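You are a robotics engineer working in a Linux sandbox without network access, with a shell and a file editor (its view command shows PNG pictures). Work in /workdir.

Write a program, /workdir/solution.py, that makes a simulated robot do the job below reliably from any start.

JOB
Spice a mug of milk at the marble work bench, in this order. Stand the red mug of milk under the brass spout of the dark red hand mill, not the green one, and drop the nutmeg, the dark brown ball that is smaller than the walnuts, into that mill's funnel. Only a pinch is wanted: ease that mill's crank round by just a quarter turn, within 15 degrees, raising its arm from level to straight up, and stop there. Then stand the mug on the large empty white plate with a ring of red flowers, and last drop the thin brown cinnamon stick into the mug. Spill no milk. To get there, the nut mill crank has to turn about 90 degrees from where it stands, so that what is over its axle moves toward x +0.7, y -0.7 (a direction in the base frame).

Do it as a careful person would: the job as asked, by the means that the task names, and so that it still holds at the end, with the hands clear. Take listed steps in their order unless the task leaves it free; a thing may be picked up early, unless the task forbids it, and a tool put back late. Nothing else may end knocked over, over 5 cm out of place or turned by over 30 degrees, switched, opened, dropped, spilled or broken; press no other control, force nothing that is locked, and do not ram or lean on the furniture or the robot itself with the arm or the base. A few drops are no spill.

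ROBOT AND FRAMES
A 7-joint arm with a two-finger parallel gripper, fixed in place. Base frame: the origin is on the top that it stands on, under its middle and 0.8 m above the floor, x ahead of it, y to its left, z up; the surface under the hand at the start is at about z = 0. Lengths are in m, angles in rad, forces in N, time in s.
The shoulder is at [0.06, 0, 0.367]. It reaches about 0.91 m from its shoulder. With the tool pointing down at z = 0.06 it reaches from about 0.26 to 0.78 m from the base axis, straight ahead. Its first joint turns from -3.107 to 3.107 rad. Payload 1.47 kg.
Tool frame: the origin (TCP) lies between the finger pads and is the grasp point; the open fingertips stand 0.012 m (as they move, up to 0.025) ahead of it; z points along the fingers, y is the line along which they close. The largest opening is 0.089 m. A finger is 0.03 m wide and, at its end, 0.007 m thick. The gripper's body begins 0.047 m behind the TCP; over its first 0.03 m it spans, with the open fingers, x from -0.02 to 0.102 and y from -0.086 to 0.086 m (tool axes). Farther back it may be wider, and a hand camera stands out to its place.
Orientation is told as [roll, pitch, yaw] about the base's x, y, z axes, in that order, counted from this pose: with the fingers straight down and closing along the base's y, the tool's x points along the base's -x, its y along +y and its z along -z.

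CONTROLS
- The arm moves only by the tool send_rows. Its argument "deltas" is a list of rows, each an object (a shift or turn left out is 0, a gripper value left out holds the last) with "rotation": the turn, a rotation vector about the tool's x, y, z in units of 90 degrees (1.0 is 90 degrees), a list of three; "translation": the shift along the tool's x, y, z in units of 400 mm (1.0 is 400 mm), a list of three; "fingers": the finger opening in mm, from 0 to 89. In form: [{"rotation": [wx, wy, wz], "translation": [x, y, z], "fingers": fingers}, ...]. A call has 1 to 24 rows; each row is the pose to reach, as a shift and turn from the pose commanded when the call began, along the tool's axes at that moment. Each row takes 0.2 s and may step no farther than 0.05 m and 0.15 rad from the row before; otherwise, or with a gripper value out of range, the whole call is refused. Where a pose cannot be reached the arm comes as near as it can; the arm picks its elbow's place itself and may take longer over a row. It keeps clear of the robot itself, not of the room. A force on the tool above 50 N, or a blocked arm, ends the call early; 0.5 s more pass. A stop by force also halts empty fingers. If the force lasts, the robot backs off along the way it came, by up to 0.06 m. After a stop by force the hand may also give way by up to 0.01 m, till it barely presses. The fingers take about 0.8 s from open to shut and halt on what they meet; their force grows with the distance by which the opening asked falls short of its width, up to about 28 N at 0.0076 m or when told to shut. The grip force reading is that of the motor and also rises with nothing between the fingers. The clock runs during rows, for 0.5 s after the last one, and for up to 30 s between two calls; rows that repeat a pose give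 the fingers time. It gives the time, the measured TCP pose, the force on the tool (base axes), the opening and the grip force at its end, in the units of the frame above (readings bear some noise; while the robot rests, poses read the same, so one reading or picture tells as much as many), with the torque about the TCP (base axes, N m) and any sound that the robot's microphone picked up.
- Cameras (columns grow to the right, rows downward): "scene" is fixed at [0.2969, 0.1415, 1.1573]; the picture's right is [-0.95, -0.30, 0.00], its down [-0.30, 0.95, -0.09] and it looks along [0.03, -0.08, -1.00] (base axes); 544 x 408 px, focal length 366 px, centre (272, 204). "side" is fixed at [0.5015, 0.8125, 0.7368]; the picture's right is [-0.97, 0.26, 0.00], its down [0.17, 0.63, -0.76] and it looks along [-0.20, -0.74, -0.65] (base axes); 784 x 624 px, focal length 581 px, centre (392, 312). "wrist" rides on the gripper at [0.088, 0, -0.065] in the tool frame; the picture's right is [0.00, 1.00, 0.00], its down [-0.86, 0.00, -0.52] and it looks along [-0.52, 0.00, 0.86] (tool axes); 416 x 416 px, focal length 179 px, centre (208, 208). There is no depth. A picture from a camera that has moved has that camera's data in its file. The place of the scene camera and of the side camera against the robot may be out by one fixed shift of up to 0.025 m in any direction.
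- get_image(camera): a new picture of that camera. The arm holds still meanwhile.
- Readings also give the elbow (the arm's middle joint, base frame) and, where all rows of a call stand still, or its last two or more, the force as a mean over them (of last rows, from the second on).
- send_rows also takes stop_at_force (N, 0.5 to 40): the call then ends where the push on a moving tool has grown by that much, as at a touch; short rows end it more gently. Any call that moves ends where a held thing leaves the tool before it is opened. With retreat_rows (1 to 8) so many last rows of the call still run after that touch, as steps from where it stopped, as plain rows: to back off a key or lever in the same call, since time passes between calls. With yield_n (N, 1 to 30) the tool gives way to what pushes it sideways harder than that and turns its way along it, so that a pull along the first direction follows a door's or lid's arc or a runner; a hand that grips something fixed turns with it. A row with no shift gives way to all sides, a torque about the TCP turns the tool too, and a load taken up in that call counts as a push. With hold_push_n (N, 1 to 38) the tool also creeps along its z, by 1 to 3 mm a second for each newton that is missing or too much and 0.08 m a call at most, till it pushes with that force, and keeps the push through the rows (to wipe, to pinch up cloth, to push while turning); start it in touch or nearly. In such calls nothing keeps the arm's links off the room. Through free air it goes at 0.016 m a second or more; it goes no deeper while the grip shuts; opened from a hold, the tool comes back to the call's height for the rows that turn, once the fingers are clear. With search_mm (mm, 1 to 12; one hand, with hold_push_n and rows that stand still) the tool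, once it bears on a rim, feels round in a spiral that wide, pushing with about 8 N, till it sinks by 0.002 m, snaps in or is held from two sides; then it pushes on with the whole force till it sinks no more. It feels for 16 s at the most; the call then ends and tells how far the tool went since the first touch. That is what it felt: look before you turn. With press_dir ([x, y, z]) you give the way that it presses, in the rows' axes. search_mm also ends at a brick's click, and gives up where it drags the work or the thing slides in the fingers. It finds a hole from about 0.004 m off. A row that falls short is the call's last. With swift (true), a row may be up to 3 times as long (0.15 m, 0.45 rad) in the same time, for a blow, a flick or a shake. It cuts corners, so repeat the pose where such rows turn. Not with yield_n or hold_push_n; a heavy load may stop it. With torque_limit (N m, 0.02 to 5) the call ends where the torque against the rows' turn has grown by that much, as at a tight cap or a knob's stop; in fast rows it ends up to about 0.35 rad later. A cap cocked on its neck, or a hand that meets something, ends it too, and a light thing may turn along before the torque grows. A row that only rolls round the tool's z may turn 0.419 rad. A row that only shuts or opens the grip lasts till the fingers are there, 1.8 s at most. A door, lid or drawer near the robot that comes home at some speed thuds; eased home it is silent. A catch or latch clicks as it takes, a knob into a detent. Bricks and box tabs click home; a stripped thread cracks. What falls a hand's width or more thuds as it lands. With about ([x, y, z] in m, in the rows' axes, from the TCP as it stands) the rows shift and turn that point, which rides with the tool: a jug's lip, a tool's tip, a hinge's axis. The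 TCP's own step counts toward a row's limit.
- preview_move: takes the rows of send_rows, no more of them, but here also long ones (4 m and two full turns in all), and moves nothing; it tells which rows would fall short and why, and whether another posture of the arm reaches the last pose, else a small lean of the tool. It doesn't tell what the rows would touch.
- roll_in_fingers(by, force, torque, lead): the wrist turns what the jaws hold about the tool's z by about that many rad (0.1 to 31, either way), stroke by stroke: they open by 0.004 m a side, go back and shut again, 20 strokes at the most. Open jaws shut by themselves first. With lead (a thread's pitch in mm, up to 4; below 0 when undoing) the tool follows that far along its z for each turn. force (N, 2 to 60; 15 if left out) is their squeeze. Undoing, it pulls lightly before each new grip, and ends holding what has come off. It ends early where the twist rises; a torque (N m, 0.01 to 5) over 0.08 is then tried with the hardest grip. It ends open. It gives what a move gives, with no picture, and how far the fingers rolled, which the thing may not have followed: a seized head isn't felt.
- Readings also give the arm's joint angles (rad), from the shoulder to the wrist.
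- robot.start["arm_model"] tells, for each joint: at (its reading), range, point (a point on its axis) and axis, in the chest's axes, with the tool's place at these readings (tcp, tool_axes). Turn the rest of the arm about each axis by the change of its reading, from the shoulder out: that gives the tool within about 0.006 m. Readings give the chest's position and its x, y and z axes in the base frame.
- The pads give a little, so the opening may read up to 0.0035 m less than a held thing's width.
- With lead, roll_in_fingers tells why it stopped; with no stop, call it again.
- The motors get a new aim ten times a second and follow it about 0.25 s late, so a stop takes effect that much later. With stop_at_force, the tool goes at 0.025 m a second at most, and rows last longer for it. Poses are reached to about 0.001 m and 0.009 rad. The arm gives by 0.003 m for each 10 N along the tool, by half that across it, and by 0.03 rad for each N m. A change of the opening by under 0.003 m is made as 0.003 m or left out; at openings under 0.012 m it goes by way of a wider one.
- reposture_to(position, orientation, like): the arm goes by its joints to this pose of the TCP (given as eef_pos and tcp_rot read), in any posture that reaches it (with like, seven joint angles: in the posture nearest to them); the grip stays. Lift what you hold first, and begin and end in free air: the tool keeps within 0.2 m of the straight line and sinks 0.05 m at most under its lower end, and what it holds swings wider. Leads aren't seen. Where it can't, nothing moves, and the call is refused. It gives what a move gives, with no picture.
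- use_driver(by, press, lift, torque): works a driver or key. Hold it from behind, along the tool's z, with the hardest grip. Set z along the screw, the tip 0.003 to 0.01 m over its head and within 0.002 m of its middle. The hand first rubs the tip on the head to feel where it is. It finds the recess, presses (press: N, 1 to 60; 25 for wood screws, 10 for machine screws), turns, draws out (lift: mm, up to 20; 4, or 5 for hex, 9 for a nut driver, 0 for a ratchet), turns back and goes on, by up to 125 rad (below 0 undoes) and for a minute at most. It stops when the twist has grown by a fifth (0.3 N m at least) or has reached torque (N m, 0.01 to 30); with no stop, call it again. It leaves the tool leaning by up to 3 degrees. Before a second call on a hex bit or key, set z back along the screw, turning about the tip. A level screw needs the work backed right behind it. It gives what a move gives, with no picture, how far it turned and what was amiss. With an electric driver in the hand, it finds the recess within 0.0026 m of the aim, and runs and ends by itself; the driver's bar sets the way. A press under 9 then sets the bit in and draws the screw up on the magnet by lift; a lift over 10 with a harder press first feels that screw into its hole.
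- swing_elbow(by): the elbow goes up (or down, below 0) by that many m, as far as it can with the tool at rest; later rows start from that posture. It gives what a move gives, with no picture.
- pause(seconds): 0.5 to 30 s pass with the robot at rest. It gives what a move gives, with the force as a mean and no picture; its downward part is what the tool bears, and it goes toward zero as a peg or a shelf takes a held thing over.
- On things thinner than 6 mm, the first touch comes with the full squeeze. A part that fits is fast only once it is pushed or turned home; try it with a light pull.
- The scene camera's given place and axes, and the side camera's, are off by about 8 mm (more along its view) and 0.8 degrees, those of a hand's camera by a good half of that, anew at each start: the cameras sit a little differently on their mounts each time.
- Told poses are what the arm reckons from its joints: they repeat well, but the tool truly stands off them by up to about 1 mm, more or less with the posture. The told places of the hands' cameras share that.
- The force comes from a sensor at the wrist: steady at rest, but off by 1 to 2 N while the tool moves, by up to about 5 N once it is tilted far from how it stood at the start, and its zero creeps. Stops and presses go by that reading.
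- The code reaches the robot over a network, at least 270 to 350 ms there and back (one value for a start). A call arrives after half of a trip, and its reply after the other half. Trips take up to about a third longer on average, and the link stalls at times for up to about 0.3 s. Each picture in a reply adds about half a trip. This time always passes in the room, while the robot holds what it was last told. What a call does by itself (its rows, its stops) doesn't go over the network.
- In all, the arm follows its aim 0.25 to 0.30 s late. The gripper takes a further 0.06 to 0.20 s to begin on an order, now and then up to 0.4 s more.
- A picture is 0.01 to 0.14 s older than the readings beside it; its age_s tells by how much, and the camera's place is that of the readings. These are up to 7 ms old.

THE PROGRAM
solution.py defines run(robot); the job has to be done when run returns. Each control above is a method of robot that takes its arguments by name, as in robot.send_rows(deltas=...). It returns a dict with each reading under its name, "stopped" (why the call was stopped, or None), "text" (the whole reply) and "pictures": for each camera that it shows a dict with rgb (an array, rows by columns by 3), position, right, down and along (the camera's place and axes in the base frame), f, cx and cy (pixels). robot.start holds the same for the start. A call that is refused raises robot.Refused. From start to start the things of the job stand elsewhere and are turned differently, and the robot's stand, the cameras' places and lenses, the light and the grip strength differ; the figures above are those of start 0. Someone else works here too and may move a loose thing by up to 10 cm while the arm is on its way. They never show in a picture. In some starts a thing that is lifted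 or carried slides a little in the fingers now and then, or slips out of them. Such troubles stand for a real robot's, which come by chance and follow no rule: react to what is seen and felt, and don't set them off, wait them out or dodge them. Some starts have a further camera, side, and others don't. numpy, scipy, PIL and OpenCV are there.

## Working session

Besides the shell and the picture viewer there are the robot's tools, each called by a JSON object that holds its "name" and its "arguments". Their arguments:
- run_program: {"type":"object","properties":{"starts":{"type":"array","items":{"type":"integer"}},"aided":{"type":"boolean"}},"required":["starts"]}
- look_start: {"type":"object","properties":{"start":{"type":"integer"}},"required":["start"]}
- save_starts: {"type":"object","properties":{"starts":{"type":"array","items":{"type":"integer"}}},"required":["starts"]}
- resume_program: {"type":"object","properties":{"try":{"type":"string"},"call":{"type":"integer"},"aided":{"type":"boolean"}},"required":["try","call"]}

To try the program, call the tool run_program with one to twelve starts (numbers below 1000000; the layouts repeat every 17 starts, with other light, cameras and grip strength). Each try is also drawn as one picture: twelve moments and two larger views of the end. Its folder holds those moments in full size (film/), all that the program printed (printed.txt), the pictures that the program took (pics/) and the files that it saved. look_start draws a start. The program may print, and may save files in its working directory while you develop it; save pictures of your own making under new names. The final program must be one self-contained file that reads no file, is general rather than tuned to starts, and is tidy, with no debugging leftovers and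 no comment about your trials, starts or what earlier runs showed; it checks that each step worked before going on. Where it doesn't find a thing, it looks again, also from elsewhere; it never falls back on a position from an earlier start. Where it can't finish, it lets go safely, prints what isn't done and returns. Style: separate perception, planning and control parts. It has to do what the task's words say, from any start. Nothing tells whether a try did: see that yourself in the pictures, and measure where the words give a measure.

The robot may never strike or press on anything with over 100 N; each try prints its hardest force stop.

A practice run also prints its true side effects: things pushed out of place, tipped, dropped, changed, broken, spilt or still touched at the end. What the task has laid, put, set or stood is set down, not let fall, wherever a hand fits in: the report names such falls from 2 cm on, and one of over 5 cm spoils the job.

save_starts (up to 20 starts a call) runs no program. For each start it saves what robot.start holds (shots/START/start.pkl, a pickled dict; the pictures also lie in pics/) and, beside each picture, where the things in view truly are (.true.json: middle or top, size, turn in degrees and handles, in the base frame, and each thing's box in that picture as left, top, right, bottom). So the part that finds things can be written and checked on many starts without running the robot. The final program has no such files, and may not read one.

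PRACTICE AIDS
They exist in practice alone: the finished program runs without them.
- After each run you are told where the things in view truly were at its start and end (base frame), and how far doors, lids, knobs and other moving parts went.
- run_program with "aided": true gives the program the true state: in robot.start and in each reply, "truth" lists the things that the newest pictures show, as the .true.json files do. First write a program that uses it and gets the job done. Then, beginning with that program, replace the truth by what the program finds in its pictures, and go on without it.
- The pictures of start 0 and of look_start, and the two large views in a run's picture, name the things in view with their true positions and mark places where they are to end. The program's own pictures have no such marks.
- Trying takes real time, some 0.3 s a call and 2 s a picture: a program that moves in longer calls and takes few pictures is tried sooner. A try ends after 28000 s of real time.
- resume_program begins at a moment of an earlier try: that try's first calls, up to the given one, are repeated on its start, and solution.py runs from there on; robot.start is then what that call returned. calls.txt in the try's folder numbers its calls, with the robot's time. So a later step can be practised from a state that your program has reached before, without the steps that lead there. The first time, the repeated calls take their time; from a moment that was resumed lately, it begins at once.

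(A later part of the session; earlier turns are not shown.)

```bash
cd /workdir; cat src/00_head.py src/10_arm.py src/30_world.py src/32_planner.py src/40_control.py
```

```text
"""Spice a mug of milk: mug under the red mill, nutmeg in, a quarter turn, mug onto the plate, cinnamon in.

The parts, in order: the arm's geometry, perception, planning, control, and the job's steps.
Lengths are in metres and angles in radians, in the robot's base frame.
"""

import itertools
from collections import namedtuple

import cv2
import numpy as np
from scipy import ndimage, optimize, sparse
from scipy.sparse import csgraph
from scipy.spatial.distance import cdist
from scipy.spatial.transform import Rotation, Slerp
# ---------------------------------------------------------------- the arm's geometry

DOWN = np.diag([-1.0, 1.0, -1.0])
UP = np.array([0.0, 0.0, 1.0])
OPEN = 0.0888
NO_LOAD = np.zeros((0, 4))


def turn(axis, angle):
    """Rotation matrices about a coordinate axis (0, 1, 2), for any array of angles."""
    angle = np.asarray(angle, float)
    i, j = (axis + 1) % 3, (axis + 2) % 3
    m = np.zeros(angle.shape + (3, 3))
    m[..., axis, axis] = 1
    m[..., i, i] = m[..., j, j] = np.cos(angle)
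    m[..., j, i] = np.sin(angle)
    m[..., i, j] = -m[..., j, i]
    return m


def heading(angle):
    angle = np.asarray(angle, float)
    return np.stack([np.cos(angle), np.sin(angle), 0 * angle], -1)


def wrap(angle):
    return (angle + np.pi) % (2 * np.pi) - np.pi


def tool_axes(yaw, lean=0.0, side=0.0):
    """Fingers down, leaning toward `yaw` (camera underneath for lean > 0) and then along their closing line."""
    return turn(2, yaw) @ turn(0, side) @ turn(1, -np.asarray(lean, float)) @ DOWN


def tool_angles(axes):
    """The yaw, lean and side lean that give these axes."""
    yaw, side, back = Rotation.from_matrix(axes @ DOWN).as_euler("ZXY").T
    return yaw, -back, side


def rotation_between(a, b):
    """Rotation vectors, in base axes, that take the axes a to the axes b."""
    m = b @ np.swapaxes(a, -1, -2)
    return Rotation.from_matrix(m.reshape(-1, 3, 3)).as_rotvec().reshape(m.shape[:-1])


def tip_reach(opening):
    """How far the fingertips stand ahead of the TCP; they swing forward as they close."""
    return -0.0305 + np.sqrt(0.0555 ** 2 - (0.0357 - (OPEN - opening) / 2) ** 2)


def beads(a, b, radius, count):
    return [[*p, radius] for p in np.linspace(a, b, count)]


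def hand_spheres(opening):
    """Spheres (x, y, z, radius in the tool frame) round the body, camera and linkage, and round the fingers."""
    half, tip = opening / 2, tip_reach(opening)
    body = beads([0, 0, -0.165], [0, 0, -0.135], 0.042, 2)
    body += beads([0, -0.018, -0.112], [0, 0.018, -0.112], 0.037, 2)
    body += beads([0, -0.026, -0.086], [0, 0.026, -0.086], 0.030, 3)
    body += beads([0, -0.035, -0.064], [0, 0.035, -0.064], 0.021, 4)
    body += beads([-0.042, 0, -0.128], [-0.042, 0, -0.102], 0.022, 2)
    body += beads([0.040, 0, -0.125], [0.078, 0, -0.092], 0.011, 4) + [[0.096, 0, -0.078, 0.024]]
    fingers = []
    for s in (-1, 1):
        knuckle = np.array([0, s * (half + 0.030), tip - 0.066])
        body += beads([0, s * 0.050, -0.080], knuckle, 0.013, 3)
        body += beads(knuckle, [0, s * (half + 0.011), tip - 0.048], 0.013, 3)[1:]
        for x in (-0.0105, 0, 0.0105):
            fingers += beads([x, s * (half + 0.004), tip - 0.004], [x, s * (half + 0.006), tip - 0.036], 0.005, 4)
    return np.array(body), np.array(fingers)


LINK_SPHERES = [np.array(s) for s in (
    beads([0, 0, -0.10], [0, -0.005, 0], 0.054, 3),
    beads([0, 0.080, 0], [0, 0.080, 0.11], 0.050, 3) + beads([0, 0.020, 0.13], [0, 0, 0.18], 0.050, 2),
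    beads([0, 0, -0.08], [0.0525, 0.010, 0], 0.052, 3),
    beads([0, -0.070, 0], [-0.065, -0.065, 0.04], 0.048, 3) + beads([-0.0776, -0.02, 0.08], [-0.0776, 0, 0.16], 0.048, 3),
    beads([0, 0, -0.155], [0, -0.035, -0.125], 0.040, 2) + beads([0, -0.070, -0.095], [0, -0.075, 0], 0.038, 4),
    beads([0, -0.010, 0], [-0.076, 0, 0.005], 0.046, 3) + [[-0.076, 0, -0.02, 0.044], [-0.076, 0, 0.045, 0.044]],
)]
JOINT_AXES = (2, 1, 2, 1, 2, 1, 2)


class Kinematics:
    """Forward and inverse kinematics for whole arrays of postures, built from the robot's own arm model."""

    def __init__(self, start):
        model = start["arm_model"]
        self.low, self.high = np.array(model["range"]).T
        points = np.array([*model["point"], model["tcp"]]) + start["chest position"]
        axes, before, self.offsets = np.eye(3), np.zeros(3), []
        for i, point in enumerate(points):
            self.offsets.append(axes.T @ (point - before))
            before = point
            if i < 7:
                axes = axes @ turn(JOINT_AXES[i], model["at"][i])
        self.mount = axes.T @ np.array(model["tool_axes"]).T
        self.mount = Rotation.from_matrix(self.mount).as_matrix()
        self.shoulder = points[0]

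    def frames(self, q):
        """Origins and axes of the seven joints and, last, of the tool."""
        axes, origin, out = np.eye(3), np.zeros(q.shape[:-1] + (3,)), []
        for i in range(7):
            origin = origin + axes @ self.offsets[i]
            axes = axes @ turn(JOINT_AXES[i], q[..., i])
            out.append((origin, axes))
        return out + [(origin + axes @ self.offsets[7], axes @ self.mount)]

    def pose(self, q):
        return self.frames(np.asarray(q, float))[-1]

    def solve(self, q, position, axes, rounds=6, drift=0.0):
        """Damped least squares from the postures q; the spare freedom raises the elbow and shuns the limits."""
        q = np.array(q, float)
        for n in range(rounds + 1):
            frames = self.frames(q)
            tcp, now = frames[-1]
            error = np.concatenate([position - tcp, 0.3 * rotation_between(now, axes)], -1)
            if n == rounds:
                return q, np.linalg.norm(error, axis=-1) < 5e-4
            spin = np.stack([frames[i][1][..., JOINT_AXES[i]] for i in range(7)], -2)
            origin = np.stack([frames[i][0] for i in range(7)], -2)
            rows = np.concatenate([np.cross(spin, tcp[..., None, :] - origin), 0.3 * spin], -1)
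            wish = np.zeros_like(q)
            if drift and n < rounds - 3:
                wish[..., :3] = 4 * np.cross(spin[..., :3, :], frames[3][0][..., None, :] - self.shoulder)[..., 2]
                wish += 6 * (np.maximum(self.low + 0.5 - q, 0) - np.maximum(q - self.high + 0.5, 0))
                wish = drift * np.clip(wish, -1, 1)
            error = error - np.einsum("...ji,...j->...i", rows, wish)
            damping = 1e-5 + 0.02 * np.sum(error ** 2, -1)[..., None, None]
            square = np.swapaxes(rows, -1, -2) @ rows + damping * np.eye(6)
            step = (rows @ np.linalg.solve(square, error[..., None]))[..., 0] + wish
            step /= np.maximum(1, np.abs(step).max(-1, keepdims=True) / 0.5)
            q = np.clip(q + step, self.low + 0.03, self.high - 0.03)

    def spheres(self, q, hand):
        """The arm's links and then the hand, each as an array of (x, y, z, radius) in the base frame."""
        frames = self.frames(np.asarray(q, float))
        return [placed(s, *f) for s, f in zip(LINK_SPHERES + [hand], frames[:6] + frames[7:])]


def placed(spheres, origin, axes):
    centres = spheres[..., :3] @ np.swapaxes(axes, -1, -2) + origin[..., None, :]
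    return np.concatenate([centres, np.broadcast_to(spheres[..., 3:], centres.shape[:-1] + (1,))], -1)


STAND_LOW, STAND_HIGH = np.array([-0.141, -0.137, 0.066]), np.array([0.141, 0.226, 0.101])
POLE, POLE_RADIUS, PEDESTAL_RADIUS = np.array([-0.093, 0.176, 0.0]), 0.034, 0.11
# ---------------------------------------------------------------- planning: what has to be kept clear of

FAR = 9.0
# Boxes in the mill's frame: the wall, the shelf above it, and the row of tall things on both sides of the mill.
WALL_SIDE = [((-FAR, -FAR, -FAR), (-0.14, FAR, FAR)), ((-FAR, -FAR, 0.61), (0.05, FAR, FAR)),
             ((-FAR, -FAR, -FAR), (0.07, -0.14, 0.40)), ((-FAR, -FAR, -FAR), (0.12, -0.12, 0.12)),
             ((-FAR, 0.22, -FAR), (0.06, FAR, 0.295)), ((-FAR, 0.245, -FAR), (0.12, FAR, 0.18)),
             ((-FAR, 0.33, -FAR), (0.12, FAR, 0.32)), ((-FAR, 0.52, -FAR), (0.30, FAR, 0.35))]
MILL_RODS = [((0, 0, 0), (0, 0, 0.19), 0.022), ((0, -0.03, AXLE_HEIGHT), (0, 0.03, AXLE_HEIGHT), 0.038),
             ((0, 0, AXLE_HEIGHT), (0, 0.085, AXLE_HEIGHT), 0.014), ((0.03, 0, 0.172), (0.098, 0, 0.146), 0.014),
             ((0.098, 0, 0.146), (0.103, 0, 0.134), 0.014)]
# Round things, as rods in the plane of (distance from the axis, height).
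FUNNEL_SHAPE = [((0.026, 0.222), (0.049, FUNNEL_RIM), 0.002), ((0, FUNNEL_FLOOR), (0.028, FUNNEL_FLOOR), 0.002)]
MUG_SHAPE = [((0.033, 0), (0.038, 0.073), 0.002), ((0, 0.02), (0.015, 0.02), 0.02)]
PLATE_SHAPE = [((0, 0.004), (0.06, 0.004), 0.005), ((0.06, 0.006), (0.092, 0.019), 0.004)]
HANDLE_CURVE = [(0.04, 0.062), (0.058, 0.061), (0.066, 0.046), (0.060, 0.026), (0.04, 0.018)]
FOOTPRINT = {"mug": 0.07, "plate": 0.115, NUTMEG: 0.035, CINNAMON: 0.05}


def rods_distance(points, rods):
    out = np.inf
    for a, b, radius in rods:
        offset, along = points - a, np.subtract(b, a)
        offset -= np.clip(offset @ along / (along @ along), 0, 1)[:, None] * along
        out = np.minimum(out, np.sqrt(np.einsum("ij,ij->i", offset, offset)) - radius)
    return out


def round_distance(points, foot, shape):
    offset = points - foot
    return rods_distance(np.column_stack([np.hypot(offset[:, 0], offset[:, 1]), offset[:, 2]]), shape)


class World:
    """The robot's stand, the wall side, the mill, the measured clutter and the loose things of the job."""

    LEVEL = 0.005

    def __init__(self):
        self.mill, self.crank, self.things = None, 0.0, {}
        self.grid = self.relief = self.field = None

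    def set_relief(self, grid, relief):
        x, y = grid.local[..., 0], grid.local[..., 1]
        self.grid, self.field = grid, None
        self.relief = np.where((x < 0.17) & (y > -0.11) & (y < 0.09) | (x < 0.14) & (np.abs(y - 0.1) < 0.11), 0, relief)

    def place(self, name, thing):
        """Note where a loose thing is; from then on it no longer counts as clutter there."""
        self.things[name] = thing
        own = self.grid.near(thing.position, FOOTPRINT[name])
        if name == "mug" and thing.yaw is not None:
            own |= self.grid.near(thing.position + 0.06 * heading(thing.yaw), 0.035)
        if self.relief[own].any():
            self.relief[own], self.field = 0, None

    def distance(self, points, skip=()):
        """The distance of points from the nearest obstacle (0.1 at most), leaving out the named ones."""
        shape, points = points.shape[:-1], points.reshape(-1, 3)
        out = np.minimum(np.hypot(*(points - POLE)[:, :2].T) - POLE_RADIUS, 0.1)
        if "bench" not in skip:
            out = np.minimum(out, points[:, 2])
        if self.mill is None:
            return np.minimum(out, np.inf if "clutter" in skip else points[:, 2] - 0.40).reshape(shape)
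        local = self.mill.to_local(points)

        def lower(where, distances):
            if where.any():
                out[where] = np.minimum(out[where], distances(points[where], local[where]))

        lower(points[:, 2] < 0.21, lambda p, _: box_distance(p, STAND_LOW, STAND_HIGH))
        lower(points[:, 2] < STAND_LOW[2], lambda p, _: np.hypot(p[:, 0], p[:, 1]) - PEDESTAL_RADIUS)
        lower((points[:, 2] < 0.32) & ("clutter" not in skip), lambda p, _: self._clutter(p))
        for low, high in WALL_SIDE:
            lower(local[:, 0] < high[0] + 0.1, lambda _, p: box_distance(p, np.array(low), np.array(high)))
        lower((np.abs(local) < 0.24 + 0.15 * UP).all(1), lambda _, p: self._mill(p, skip))
        for name, thing in self.things.items():
            lower((np.abs(points - thing.position) < 0.19).all(1), lambda p, _: self._loose(p, name, skip))
        return out.reshape(shape)

    def _mill(self, local, skip):
        knob = knob_centre(np.array(self.crank))
        crank = [((0, 0.09, AXLE_HEIGHT), (knob[0], 0.09, knob[2]), 0.006), (knob - [0, 0.03, 0], knob + [0, 0.025, 0], 0.012)]
        return np.min([rods_distance(local, MILL_RODS + ([] if "crank" in skip else crank)),
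                       round_distance(local, np.zeros(3), FUNNEL_SHAPE),
                       box_distance(local, np.array([-0.075, -0.057, -FAR]), np.array([0.039, 0.057, 0.011]))], 0)

    def _loose(self, points, name, skip):
        position, yaw = self.things[name]
        if name == "plate":
            return np.inf if name in skip else round_distance(points, position, PLATE_SHAPE)
        if name == "mug":
            out = np.inf if name in skip else round_distance(points, position, MUG_SHAPE)
            if "handle" in skip:
                return out
            if yaw is None:
                return np.minimum(out, round_distance(points, position, [((0.055, 0.03), (0.055, 0.055), 0.012)]))
            curve = [position + r * heading(yaw) + z * UP for r, z in HANDLE_CURVE]
            return np.minimum(out, rods_distance(points, [(a, b, 0.007) for a, b in zip(curve, curve[1:])]))
        half = (name.length - name.width) / 2 * heading(yaw)
        return np.inf if name in skip else rods_distance(points, [(position - half, position + half, name.width / 2)])

    def _clutter(self, points):
        if self.relief is None:
            return points[:, 2] - 0.2
        if self.field is None:
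            heights = self.LEVEL * np.arange(56, dtype=np.float32)[:, None, None]
            squares = np.full((len(heights),) + self.grid.shape, 0.01, np.float32)
            for top in np.arange(0.01, self.relief.max() + 0.009, 0.01, dtype=np.float32):
                flat = cv2.distanceTransform(np.uint8(self.relief < top - 0.009), cv2.DIST_L2, 5) * self.grid.cell
                np.minimum(squares, np.minimum(flat, 1) ** 2 + np.maximum(heights - top, 0) ** 2, out=squares)
            self.field = np.sqrt(squares) - 0.001
        cells = np.column_stack([points[:, 2] / self.LEVEL, self.grid.index(points)])
        inside = np.clip(np.round(cells).astype(int), 0, np.array(self.field.shape) - 1)
        beyond = np.linalg.norm((cells - inside)[:, 1:], axis=1) * self.grid.cell
        return np.maximum(self.field[tuple(inside.T)], np.where(beyond > 0.01, beyond, -1))
# ---------------------------------------------------------------- planning: postures and ways

Leg = namedtuple("Leg", "positions axes hand skip")
Plan = namedtuple("Plan", "cost choice legs postures")
JOINT_WEIGHTS = np.array([1.0, 1.0, 0.8, 0.8, 0.6, 0.6, 0.4])


def hand_shape(opening, load=NO_LOAD):
    """The hand's spheres with their safety margins, and those of what it holds."""
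    body, fingers = hand_spheres(opening)
    return np.vstack([body + [0, 0, 0, 0.005], fingers + [0, 0, 0, 0.002], load])


def choices(*values):
    return np.array(list(itertools.product(*values)), float)


def make_leg(positions, axes, hand, skip=()):
    """A stretch of poses for each of many choices: positions (choices, poses, 3) and axes to match."""
    axes = axes[:, None] if axes.ndim == 3 else axes
    hand = np.broadcast_to(hand, (len(positions),) + hand.shape[-2:])[:, None]
    return Leg(positions, np.broadcast_to(axes, positions.shape + (3,)), hand, ("bench",) + tuple(skip))


def between(a, b, count):
    return a[:, None] + (b - a)[:, None] * np.linspace(0, 1, count)[:, None]


def unlike(plans, least):
    """The plans without those that begin in nearly the same posture as an earlier one."""
    kept = []
    for plan in plans:
        if all(np.abs(plan.postures[0] - other.postures[0]).max() > least for other in kept):
            kept.append(plan)
    return kept


class Planner:
    """Finds which of many candidate movements the arm can make with room to spare, and free ways between postures."""

    def __init__(self, kinematics, world):
        self.kinematics, self.world, self.random = kinematics, world, np.random.default_rng(0)
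        self.low, self.high = kinematics.low + 0.12, np.minimum(kinematics.high - 0.12, [9, 9, 9, 2.85, 9, 9, 9])

    def bearing(self, points):
        offset = points - self.kinematics.shoulder
        return np.arctan2(offset[..., 1], offset[..., 0])

    def past_pole(self, q):
        """Whether the hand has got behind the pole on the side from which the first joint can't follow it."""
        round_base = q[..., 0] + wrap(self.bearing(self.kinematics.pose(q)[0]) - q[..., 0])
        return np.abs(round_base - self.bearing(POLE) + np.pi) > np.pi

    def gap(self, spheres, skip=()):
        return (self.world.distance(spheres[..., :3], skip) - spheres[..., 3]).min(-1)

    def arm_gap(self, q, hand):
        """The room between the arm's links and the world, and between the arm and itself."""
        links = self.kinematics.spheres(q, hand[..., hand.reshape(-1, *hand.shape[-2:])[0, :, 3] > 0.0125, :])
        out = self.gap(np.concatenate(links[1:6], -2)) - 0.01
        for inner, outer in ((links[:2], links[4:]), (links[2:4], links[6:])):
            a, b = np.concatenate(inner, -2)[..., :, None, :], np.concatenate(outer, -2)[..., None, :, :]
            apart = np.sqrt(sum((a[..., i] - b[..., i]) ** 2 for i in range(3))) - a[..., 3] - b[..., 3]
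            out = np.minimum(out, apart.min((-1, -2)) - 0.004)
        return out

    def search(self, now, script, candidates, costs, starts=None, enough=8, rounds=8):
        """Plans for the candidates that can be followed, cheapest first.

        `script` turns candidates into legs. The first pose is reached in a posture of the planner's choice
        (or in the one from `starts`), and the rest as the robot's rows would move on from there.
        """
        order, plans = np.argsort(costs)[:np.isfinite(costs).sum()], []
        for chunk in [order[i:i + 200] for i in range(0, min(len(order), 3000), 200)]:
            legs = script(candidates[chunk])
            room = np.min([self.gap(placed(l.hand, l.positions, l.axes), l.skip).min(1) for l in legs], 0)
            extra = costs[chunk] + 60 * np.maximum(0.02 - room, 0)
            free = np.flatnonzero(room > 0)
            free = free[np.argsort(extra[free])]
            for some in [free[i:i + 60] for i in range(0, len(free), 60)]:
                if starts is None:
                    some, q = self._first_postures(now, some, legs[0])
                else:
                    q = starts[chunk[some]]
                for k, cost, postures in self._followed(q, some, legs):
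                    cost += extra[k] + (np.linalg.norm((postures[0] - now) * JOINT_WEIGHTS) if starts is None else 0)
                    own = [Leg(l.positions[k], l.axes[k], l.hand[k], l.skip) for l in legs]
                    plans.append(Plan(cost, candidates[chunk[k]], own, postures))
                rounds -= 1
                if len(plans) >= enough or not rounds:
                    return sorted(plans, key=lambda plan: plan.cost)
        return sorted(plans, key=lambda plan: plan.cost)

    def _first_postures(self, now, some, leg):
        seeds = max(8, 240 // len(some))
        position, axes = leg.positions[some, :1], leg.axes[some, :1]
        offset = position - self.kinematics.shoulder
        q = self.random.uniform([-0.7, -0.4, -0.8, 1.0, -2.6, -0.6, -2.8], [0.7, 0.9, 0.8, 2.6, 2.6, 2.8, 2.8], (len(some), seeds, 7))
        q[..., 0] = wrap(q[..., 0] + np.arctan2(offset[..., 1], offset[..., 0]))
        q[:, 0], q[:, 1, 1:], q[:, 2, 1:6] = now, now[1:], [0.2, 0.0, 1.8, 0.0, 1.6]
        q, reached = self.kinematics.solve(q, position, axes, 22, 0.06)
        rounded = np.column_stack([np.repeat(some, seeds), np.round(q.reshape(-1, 7) / 0.5)])[reached.ravel()]
        distinct = np.unique(rounded, axis=0, return_index=True)[1]
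        return rounded[distinct, 0].astype(int), q[reached][distinct]

    def _followed(self, q, some, legs):
        """(candidate, cost, postures) for those of the postures q from which the legs can be followed."""
        path, cost = q[:, None], np.zeros(len(q))
        low, high = np.minimum(self.low, self.kinematics.low + 0.06), self.high + 0.04
        room = np.full(len(q), np.inf)
        for leg in legs:
            if not len(some):
                return []
            fine, first = np.ones(len(some), bool), path.shape[1]
            for k in range(leg.positions.shape[1]):
                q, reached = self.kinematics.solve(path[:, -1], leg.positions[some, k], leg.axes[some, k], 3)
                fine &= reached & (np.abs(q - path[:, -1]).max(1) < 0.45) & ((q > low) & (q < high)).all(1)
                path = np.concatenate([path, q[:, None]], 1)
            path, some, room = path[fine], some[fine], room[fine]
            if len(some):
                room = np.minimum(room, self.arm_gap(path[:, first:], leg.hand[some]).min(1))
            path, some, room = path[room > 0], some[room > 0], room[room > 0]
        if not len(some):
            return []
        squeeze = np.maximum(self.low + 0.3 - path, 0) + np.maximum(path - self.high + 0.3, 0)
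        elbow = self.kinematics.frames(path)[3][0][..., 2].min(1)
        steps = np.abs(np.diff(path, axis=1)).max(2)
        cost = (8 * squeeze.max(1).sum(1) + 40 * np.maximum(0.035 - room, 0) + 8 * np.maximum(0.5 - elbow, 0)
                + 0.2 * steps.sum(1) + 8 * np.maximum(steps.max(1) - 0.2, 0) + 8 * self.past_pole(path[:, 0]))
        return zip(some, cost, path[:, 1:])

    def room(self, q, hand):
        return np.minimum(self.arm_gap(q, hand) + 0.015, self.gap(placed(hand, *self.kinematics.pose(q))))

    def route(self, start, goal, hand):
        """Postures to pass on a free way, straight in the joints from each to the next; None if there is none."""
        ends = np.array([start, goal])
        tight = np.minimum(self.room(ends, hand) - 0.003, 0.03)

        def free(a, b):
            q = np.linspace(a, b, 2 + int(np.abs(a - b).max() / 0.04))
            wanted = (tight + 0.05 * np.abs(q[:, None] - ends).max(2)).min(1)
            return (self.room(q, hand) > np.minimum(wanted, 0.03)).all()

        if free(start, goal):
            return [goal]
        position, axes = self.kinematics.pose(ends)
        shifts = np.array([[h * UP - back * axes[i][:, 2] for i in (0, 1)] for h in (0.04, 0.1, 0.18, 0.28) for back in (0, 0.06)])
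        raised, reached = self.kinematics.solve(np.broadcast_to(ends, (len(shifts), 2, 7)), position + shifts, axes, 10)
        for count, spread in ((150, 0.35), (400, 0.8)):
            anchors = np.vstack([ends, raised[reached]])
            a, b = anchors[self.random.integers(len(anchors), size=(2, count))]
            nodes = a + (b - a) * self.random.random((count, 1)) + self.random.normal(0, spread, (count, 7))
            nodes = np.clip(np.vstack([anchors[2:], nodes]), self.low, self.high)
            nodes = np.vstack([ends, nodes[self.room(nodes, hand) > 0.03]])
            way = self._lazy_search(nodes, free)
            if way:
                return way
        return None

    @staticmethod
    def _lazy_search(nodes, free):
        lengths = cdist(nodes * JOINT_WEIGHTS, nodes * JOINT_WEIGHTS)
        lengths, checked = lengths + 0.1 * lengths ** 2 + 0.3, set()
        lengths[0, 1] = lengths[1, 0] = 0
        for _ in range(150):
            before = csgraph.dijkstra(sparse.csr_matrix(lengths), indices=1, return_predecessors=True)[1]
            way = [0]
            for _ in nodes:
                if before[way[-1]] >= 0:
                    way.append(before[way[-1]])
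            if way[-1] != 1:
                return None
            for edge in zip(way, way[1:]):
                if edge not in checked and not free(*nodes[list(edge)]):
                    lengths[edge] = lengths[edge[::-1]] = 0
                    break
                checked.add(edge)
            else:
                return list(nodes[way[1:]])
        return None

    def pieces(self, start, goal):
        """A straight way in the joints, cut so that the tool goes nearly straight, and never dips, in each piece."""
        for count in range(1, 9):
            stops = np.linspace(start, goal, count + 1)
            way = self.kinematics.pose(np.linspace(stops[:-1], stops[1:], 12))[0]
            strays = max(rods_distance(w, [(w[0], w[-1] + 1e-6, 0)]).max() for w in np.swapaxes(way, 0, 1))
            if strays < 0.12 and (way[..., 2].min(0) > np.minimum(way[0, :, 2], way[-1, :, 2]) - 0.025).all():
                break
        return stops[1:]
# ---------------------------------------------------------------- control

class Trouble(Exception):
    """A step did not go as planned; the job sorts itself out and tries it again."""


class Refusal(Trouble):
    """The robot would not make a move, and has not moved."""


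class Arm:
    """Sends the movements to the robot and keeps its latest readings."""

    def __init__(self, robot):
        self.robot = robot
        self._note(robot.start)

    def _note(self, reply):
        self.q, self.position = np.array(reply["joint angles"]), np.array(reply["eef_pos"])
        self.axes = Rotation.from_euler("xyz", reply["tcp_rot"]).as_matrix() @ DOWN
        self.width, self.squeeze = reply["width"], reply["grasp_force"]
        self.upward_force = (reply.get("mean force") or reply["ft_force"])[2]
        return reply.get("stopped")

    def _call(self, control, **arguments):
        try:
            return self._note(getattr(self.robot, control)(**arguments))
        except self.robot.Refused as refusal:
            raise Refusal(f"the robot refused a move ({refusal})") from None

    def _rows(self, positions, axes, opening, **options):
        shifts = (positions - self.position) @ self.axes / 0.4
        turns = rotation_between(self.axes, axes) @ self.axes / (np.pi / 2)
        fingers = {} if opening is None else {"fingers": 1000 * opening}
        return self._call("send_rows", deltas=[{"translation": s.tolist(), "rotation": t.tolist(), **fingers}
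                                               for s, t in zip(shifts, turns)], **options)

    def reposture(self, q, position, axes):
        stopped = self._call("reposture_to", position=position.tolist(), like=q.tolist(),
                             orientation=Rotation.from_matrix(axes @ DOWN).as_euler("xyz").tolist())
        if stopped or np.linalg.norm(position - self.position) > 0.01:
            raise Trouble(f"the arm did not arrive ({stopped})")

    def stretches(self, positions, axes, speed, spin, longest):
        """A way from here through poses, cut into stretches of rows that ease in and out and last about `longest`."""
        positions = np.vstack([self.position, positions])
        axes = np.broadcast_to(self.axes, (len(positions), 3, 3)) if axes is None else np.vstack([[self.axes], axes])
        seconds = np.maximum(np.linalg.norm(np.diff(positions, axis=0), axis=1) / speed,
                             np.linalg.norm(rotation_between(axes[:-1], axes[1:]), axis=1) / spin)
        clock = np.append(0, np.cumsum(seconds + 1e-4))
        turning = Slerp(clock, Rotation.from_matrix(axes))
        stops = np.linspace(0, clock[-1], 2 + int(clock[-1] / longest))
        for begin, end in zip(stops, stops[1:]):
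            share = np.linspace(0, 1, 2 + int(1.5 * (end - begin) / 0.2))[1:]
            times = np.minimum(begin + (end - begin) * share ** 2 * (3 - 2 * share), clock[-1])
            yield np.column_stack([np.interp(times, clock, p) for p in positions.T]), turning(times).as_matrix()

    def move(self, positions, axes, opening=None):
        stopped = self._rows(positions, axes, opening)
        if stopped or np.linalg.norm(positions[-1] - self.position) > 0.008:
            raise Trouble(f"the arm did not get through ({stopped})")

    def follow(self, positions, axes=None, speed=0.2, spin=0.6, opening=None):
        """Go through poses (or places, without turning) at no more than the speeds given."""
        for stretch in self.stretches(positions, axes, speed, spin, 3.1):
            self.move(*stretch, opening)

    def feel(self, position, force, axes=None):
        """Creep straight to a place, ever more slowly; True if something was touched on the way."""
        share = np.linspace(0, 1, min(25, 4 + int(np.linalg.norm(position - self.position) / 0.004)))[1:, None]
        way = self.position + (position - self.position) * share * (1.8 - 0.8 * share)
        axes = np.broadcast_to(self.axes if axes is None else axes, (len(way), 3, 3))
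        stopped = self._rows(way, axes, None, stop_at_force=force)
        if not stopped and np.linalg.norm(position - self.position) > 0.006:
            raise Trouble("the arm fell short")
        return bool(stopped)

    def grip(self, opening):
        self._rows(self.position[None], self.axes[None], opening)
        return self.width

    def pinch(self, first):
        """Close on a brittle thing step by step, no further than it takes to hold it; True if it is held."""
        for opening in np.arange(first, max(first - 0.01, 0.002), -0.0031):
            if self.grip(opening) > opening + 0.001 and self.squeeze > 8:
                return True
        return False

    def rest(self):
        self._call("pause", seconds=0.5)

    def picture(self, camera):
        return self.robot.get_image(camera=camera)["pictures"][camera]
```

```bash
cd /workdir; cat dev/dry.py dev/fake.py; cat dev/lv.py; for n in 35 38 45; do echo == $n; grep -v "^\[" runs/009_start$n/printed.txt | head -30; done
```

```text
"""Dry run of the whole job: perception replaced by the truth, simple grasp physics."""
import sys,time,signal; sys.path.insert(0,'/workdir/dev')
import numpy as np, S
from S import *
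from data import load,millframe
from fake import Fake
class Sim(Fake):
    def __init__(s,n,seed=None):
        Fake.__init__(s,n); T=s.T; h,u,w=millframe(T); s.mill=Frame(h,np.arctan2(u[1],u[0])); s.things={}; s.grasp=None; s.crank=0.; s.log=[]
        for name,key in(('mug','enamel mug'),('plate','dessert plate'),(NUTMEG,'nutmeg'),(CINNAMON,'cinnamon stick')):
            p=np.array(T[key]['centre']); y=np.radians(T[key]['yaw'])
            if name=='mug': p=p*[1,1,0]-0.015*heading(y)
            if name=='plate': p=p*[1,1,0]
            s.things[name]=Thing(p,y)
        s.relief=np.load('/workdir/dev/relief0.npy'); g=bench_grid(s.mill,0.003)
        s.relief[(g.local[...,0]>0.45)|((s.relief==np.float64(0.1))&(np.abs(g.local[...,1])<0.5))]=0
        s.relief[box_distance(g.points+0.08*UP,STAND_LOW,STAND_HIGH)<0.01]=0
        if seed is not None:
            r=np.random.default_rng(seed+1000*n)
            for name in s.things:
                for _ in range(100):
                    p=s.things[name].position+heading(r.uniform(0,7))*r.uniform(0.03,0.1); R={'mug':.075,'plate':.1,NUTMEG:.02,CINNAMON:.04}
                    if (all(apart(p,t.position)>R[name]+R[o]+0.02 for o,t in s.things.items() if o!=name) and s.relief[g.near(p,R[name]+0.02)].max(initial=0)<0.012
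                        and box_distance(p*[1,1,0]+0.08*UP,STAND_LOW,STAND_HIGH)>R[name]+0.01 and 0.25<s.mill.to_local(p)[0]<0.73-R[name]):
                        s.things[name]=Thing(p,s.things[name].yaw+r.uniform(-3,3)); break
    def track(s):
        if s.grasp:
            n,off,yaw=s.grasp; p,R=s.k.pose(s.q)
            if n=='crank': l=s.mill.to_local(p+R@off); s.crank=np.arctan2(l[2]-0.19,l[0])
            else: s.things[n]=Thing(p+R@off,yaw+np.arctan2(-R[0,1],R[1,1]))
    def reply(s,dt):
        s.track(); r=Fake.reply(s,dt); r['grasp_force']=15 if s.grasp else 0
        if s.grasp and s.grasp[0]=='mug' and s.things['mug'].position[2]>s.floor()+0.001: r['ft_force']=[0,0,-2.3]
        return r
    def floor(s): return 0.006 if apart(s.things['mug'].position,s.things['plate'].position)<0.06 else 0
    def send_rows(s,deltas,**k):
        w0=s.w; f=deltas[-1].get('fingers'); stop=None; p,R=s.k.pose(s.q)
        if 'stop_at_force' in k:
            low=s.things['mug'].position[2]-s.floor() if s.grasp and s.grasp[0]=='mug' else p[2]-0.025*-R[2,2]-0.015*abs(R[2,0])
            for i,d in enumerate(deltas):
                dz=(R@d['translation'])[2]*0.4
                if low+dz<0:
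                    deltas=deltas[:i]+[dict(d,translation=list(np.array(d['translation'])*max(low,0)/-dz))]; stop='force'; break
        r=Fake.send_rows(s,deltas,**k); p,R=s.k.pose(s.q)
        if f is not None:
            if s.grasp and f/1000>w0: s.grasp=None
            for n,t in list(s.things.items())+[('crank',Thing(s.mill.to_base(knob_centre(np.array(s.crank))),0))]:
                c=t.position+(0.056*UP if n=='mug' else 0); w={'mug':0.075,'crank':0.022,'plate':-1}.get(n) or n.width
                if f/1000<w-0.002 and np.linalg.norm(c-p)<0.03:
                    s.grasp=(n,R.T@(t.position-p),t.yaw-np.arctan2(-R[0,1],R[1,1])); s.w=w; s.log.append(f'{called(n)[:3]} tilt{np.degrees(np.arccos(min(1,-R[2,2]))):.0f}{"u" if R[2,0]<0 else "t"}')
        r=s.reply(-0.35); r['stopped']=stop; return r
def dry(n,seed=None):
    sim=Sim(n,seed)
    S.make_view=lambda *a:object(); S.spot_mill=lambda v:sim.mill; S.fit_mill=lambda v,m:sim.mill; S.measure_relief=lambda v,g:sim.relief.copy(); S.crank_angle=lambda v,m:sim.crank
    Eyes.view=lambda *a:object(); Eyes.calibrate=lambda *a:True; Eyes.mug_shift=lambda s,v,p:np.zeros(3)
    Eyes.find=lambda s,name,v,c,reach,floor=0:sim.things[name] if apart(sim.things[name].position,c)<reach+0.2 and sim.things[name].position[2]<0.04 else None
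    S.mug_sag=lambda v,f:0.0
    for n_ in ('funnel_filled',):
        if hasattr(S,n_): setattr(S,n_,lambda *a:True)
    t=time.time(); print(f'== {n} {seed}',end=' '); S.run(sim)
    print(f'   wall {time.time()-t:.0f} sim {sim.t:.0f} calls {sim.calls}',sim.log,{k:round(v,1) for k,v in TIMES.items()},flush=True); TIMES.clear()
TIMES={}
def timed(o,name):
    f=getattr(o,name)
    def g(*a,**k):
        t=time.time(); r=f(*a,**k); TIMES[name]=TIMES.get(name,0)+time.time()-t
        if name.startswith('plan_') and name!='plan_mug_carry' and VERB: print('   ',name,len(r),r and (round(r[0].cost,1),r[0].choice.round(2),r[0].postures[0].round(2)),round(time.time()-t,1))
        if name=='plan_mug_carry' and VERB: print('      carry',len(r),r and (round(r[0].cost,1),r[0].choice.round(2)),round(time.time()-t,1))
        if name=='route' and (r is None or VERB and len(r)>1): print('    route',r and len(r),a[1].round(2),a[2].round(2),a[0].room(np.array(a[1:3]),a[3]).round(3))
        return r
    setattr(o,name,g)
VERB='-v' in sys.argv
for n in ('plan_look','plan_mug_grasp','plan_mug_carry','plan_pick','plan_drop','plan_delivery','plan_crank'): timed(S,n)
timed(Planner,'route')
if __name__=='__main__':
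    for a in sys.argv[1:]:
        if a[0]!='-':
            signal.alarm(280); dry(*[int(x) for x in a.split(':')])
import sys; sys.path.insert(0,'/workdir/dev')
from data import load
import numpy as np
from scipy.spatial.transform import Rotation as Rot
import S
class Fake:
    class Refused(Exception): pass
    def __init__(s,n):
        s.start,s.T=load(n); s.start['truth']=list(s.T.values()); s.k=S.Kinematics(s.start); s.q=np.array(s.start['joint angles']); s.t=0; s.w=0.0888; s.calls=0
    def reply(s,dt):
        s.t+=dt+0.35; s.calls+=1; p,R=s.k.pose(s.q)
        return {'stopped':None,'text':'','t':s.t,'eef_pos':p.tolist(),'tcp_rot':Rot.from_matrix(R@S.DOWN).as_euler('xyz').tolist(),'ft_force':[0,0,0],'moment':[0,0,0],'width':s.w,'grasp_force':0,'joint angles':s.q.tolist(),'elbow':[0,0,0],'truth':s.start['truth'],'pictures':{}}
    def reposture_to(s,position,orientation,like=None):
        d=np.abs(np.array(like)-s.q).max(); s.q=np.array(like); return s.reply(0.5+d*1.3)
    def send_rows(s,deltas,**k):
        p,R=s.k.pose(s.q); lt=np.zeros(3); lr=Rot.identity()
        assert 1<=len(deltas)<=24
        for d in deltas:
            t=np.array(d.get('translation',[0,0,0]))*0.4; r=Rot.from_rotvec(np.array(d.get('rotation',[0,0,0]))*np.pi/2)
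            assert np.linalg.norm(t-lt)<=0.05 and (r*lr.inv()).magnitude()<=0.15
            lt,lr=t,r; s.q,_=s.k.solve(s.q,p+R@t,R@r.as_matrix())
            if 'fingers' in d: assert 0<=d['fingers']<=89; s.w=d['fingers']/1000
        return s.reply(0.5+0.2*len(deltas))
    def preview_move(s,deltas): return {'stopped':None,'text':'all rows are reached'}
    def pause(s,seconds): return s.reply(seconds)
    def get_image(s,camera):
        r=s.reply(0); r['pictures']={camera:dict(s.start['pictures'][camera])}; return r
import sys; sys.path.insert(0,'/workdir/dev')
import pickle,glob,time
from S import *
import S
from mont import mont
from data import millframe
from pv import bgr,zoom
np.set_printoptions(precision=3,suppress=True,linewidth=220)
def getlog(run):
    L=pickle.load(open(glob.glob(f'/workdir/runs/{run}/log.pkl')[0],'rb')); L['k']=Kinematics(L['start']); return L
def view(L,i,cal=True):
    p=L['pics'][i]; v=make_view(p['picture'],L['k'],p['q'],p['width'],True,p['load'])
    if cal: v.position,v.axes=v.corrected(L['error'])
    c=L['calls'][p['call']]; v.tag='<'.join(w for w in c['where'] if w not in('f','picture','see','attempt','run','_run','<module>','_run_code','_run_module_as_main'))[:60]; v.q=p['q']; v.things=p['things']
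    v.truth={t['name']:t for t in c['reply'].get('truth') or []}; return v
def true_thing(T,n):
    t=T[n]; p=np.array(t['centre']); y=np.radians(t['yaw'])
    if 'mug' in n: p=p-0.015*heading(y); p[2]=t['foot_top_z'][0]
    return Thing(p,y)
def trace(L,a=0,b=999,full=False):
    for i,c in enumerate(L['calls']):
        if not a<=i<b: continue
        w='<'.join(w for w in c['where'] if w not in('f','_call','_rows','attempt','run','_run','try_to_go','go','reposture','<module>','_run_code','_run_module_as_main'))[:44]
        if 'refused' in c: print(i,w,'REFUSED',c['refused'][:40],np.array(c['args'].get('like',0)),np.array(c['args'].get('position',0))); continue
        r=c['reply']
        if c['name']=='get_image': print(i,w,'PIC'); continue
        x=f"{i} {w} t{r['t']:.0f} p{np.array(r['eef_pos'])} w{r['width']*1000:.1f} g{r['grasp_force']:.0f} F{np.array(r['ft_force']).round(1)}"
        if c['name']=='reposture_to' or full: x+=f" q{np.array(r['joint angles']).round(2)}"
        if c['name']=='reposture_to': x+=f" dq{np.abs(np.array(r['joint angles'])-c['args']['like']).max():.2f}"
        print(x,r['stopped'] or '',*[l for l in r['text'].split('\n') if 'sound' in l or 'short' in l])
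def sheet(L,idx,out='/workdir/v/m.png',cols=4,size=416):
    ims=[]
    for i in idx:
        v=view(L,i); im=bgr(v.rgb*(0.6+0.4*v.seen[...,None])); im=cv2.resize(im,(size,size)); cv2.putText(im,f'{i} {v.tag}',(3,14),0,0.42,(0,255,0),1); ims.append(im)
    if out: mont(ims,out,cols)
    return ims
if __name__=='__main__':
    L=getlog(sys.argv[1]); trace(L,*map(int,sys.argv[2:4]))
== 35
Trouble: the mug has slid in the fingers.
Trouble: no free way to the funnel.
Trouble: no free way to the funnel.
Trouble: no free way to the funnel.
Trouble: no free way to the funnel.
Trouble: no free way to the funnel.
Trouble: no free way to the funnel.
Not done: drop the nutmeg into the funnel; turn the crank by a quarter turn; stand the mug on the plate; drop the cinnamon stick into the mug; leave the mug standing on the plate.
sags [-2, 0, 0, 0, 0, 0, 0, 0, 0, 0, 10, 0, 0, 0, 0, 0, 0, 0, 0, 0]
wall 830 calls 133 pics 34
== 38
Trouble: no free way to the funnel.
Trouble: no free way to the funnel.
Trouble: no free way to the funnel.
Trouble: no free way to the funnel.
Trouble: no free way to the funnel.
Trouble: no free way to the funnel.
Not done: drop the nutmeg into the funnel; turn the crank by a quarter turn; stand the mug on the plate; drop the cinnamon stick into the mug; leave the mug standing on the plate.
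sags [0, 0, 0, 0, 0, 0, 0, 0, 0, 0, 0, -2, 0, 0, 0, 0, 0, -2]
wall 658 calls 110 pics 29
== 45
Trouble: no free way to the funnel.
Trouble: no free way to the funnel.
Trouble: no free way to the funnel.
Trouble: no free way to the funnel.
Trouble: no free way to the funnel.
Trouble: no free way to the funnel.
Not done: drop the nutmeg into the funnel; turn the crank by a quarter turn; stand the mug on the plate; drop the cinnamon stick into the mug; leave the mug standing on the plate.
sags [-2, 0, 0, 0, 0, 0, 0, 0, 0, -2, 0, 0]
wall 584 calls 99 pics 23
```

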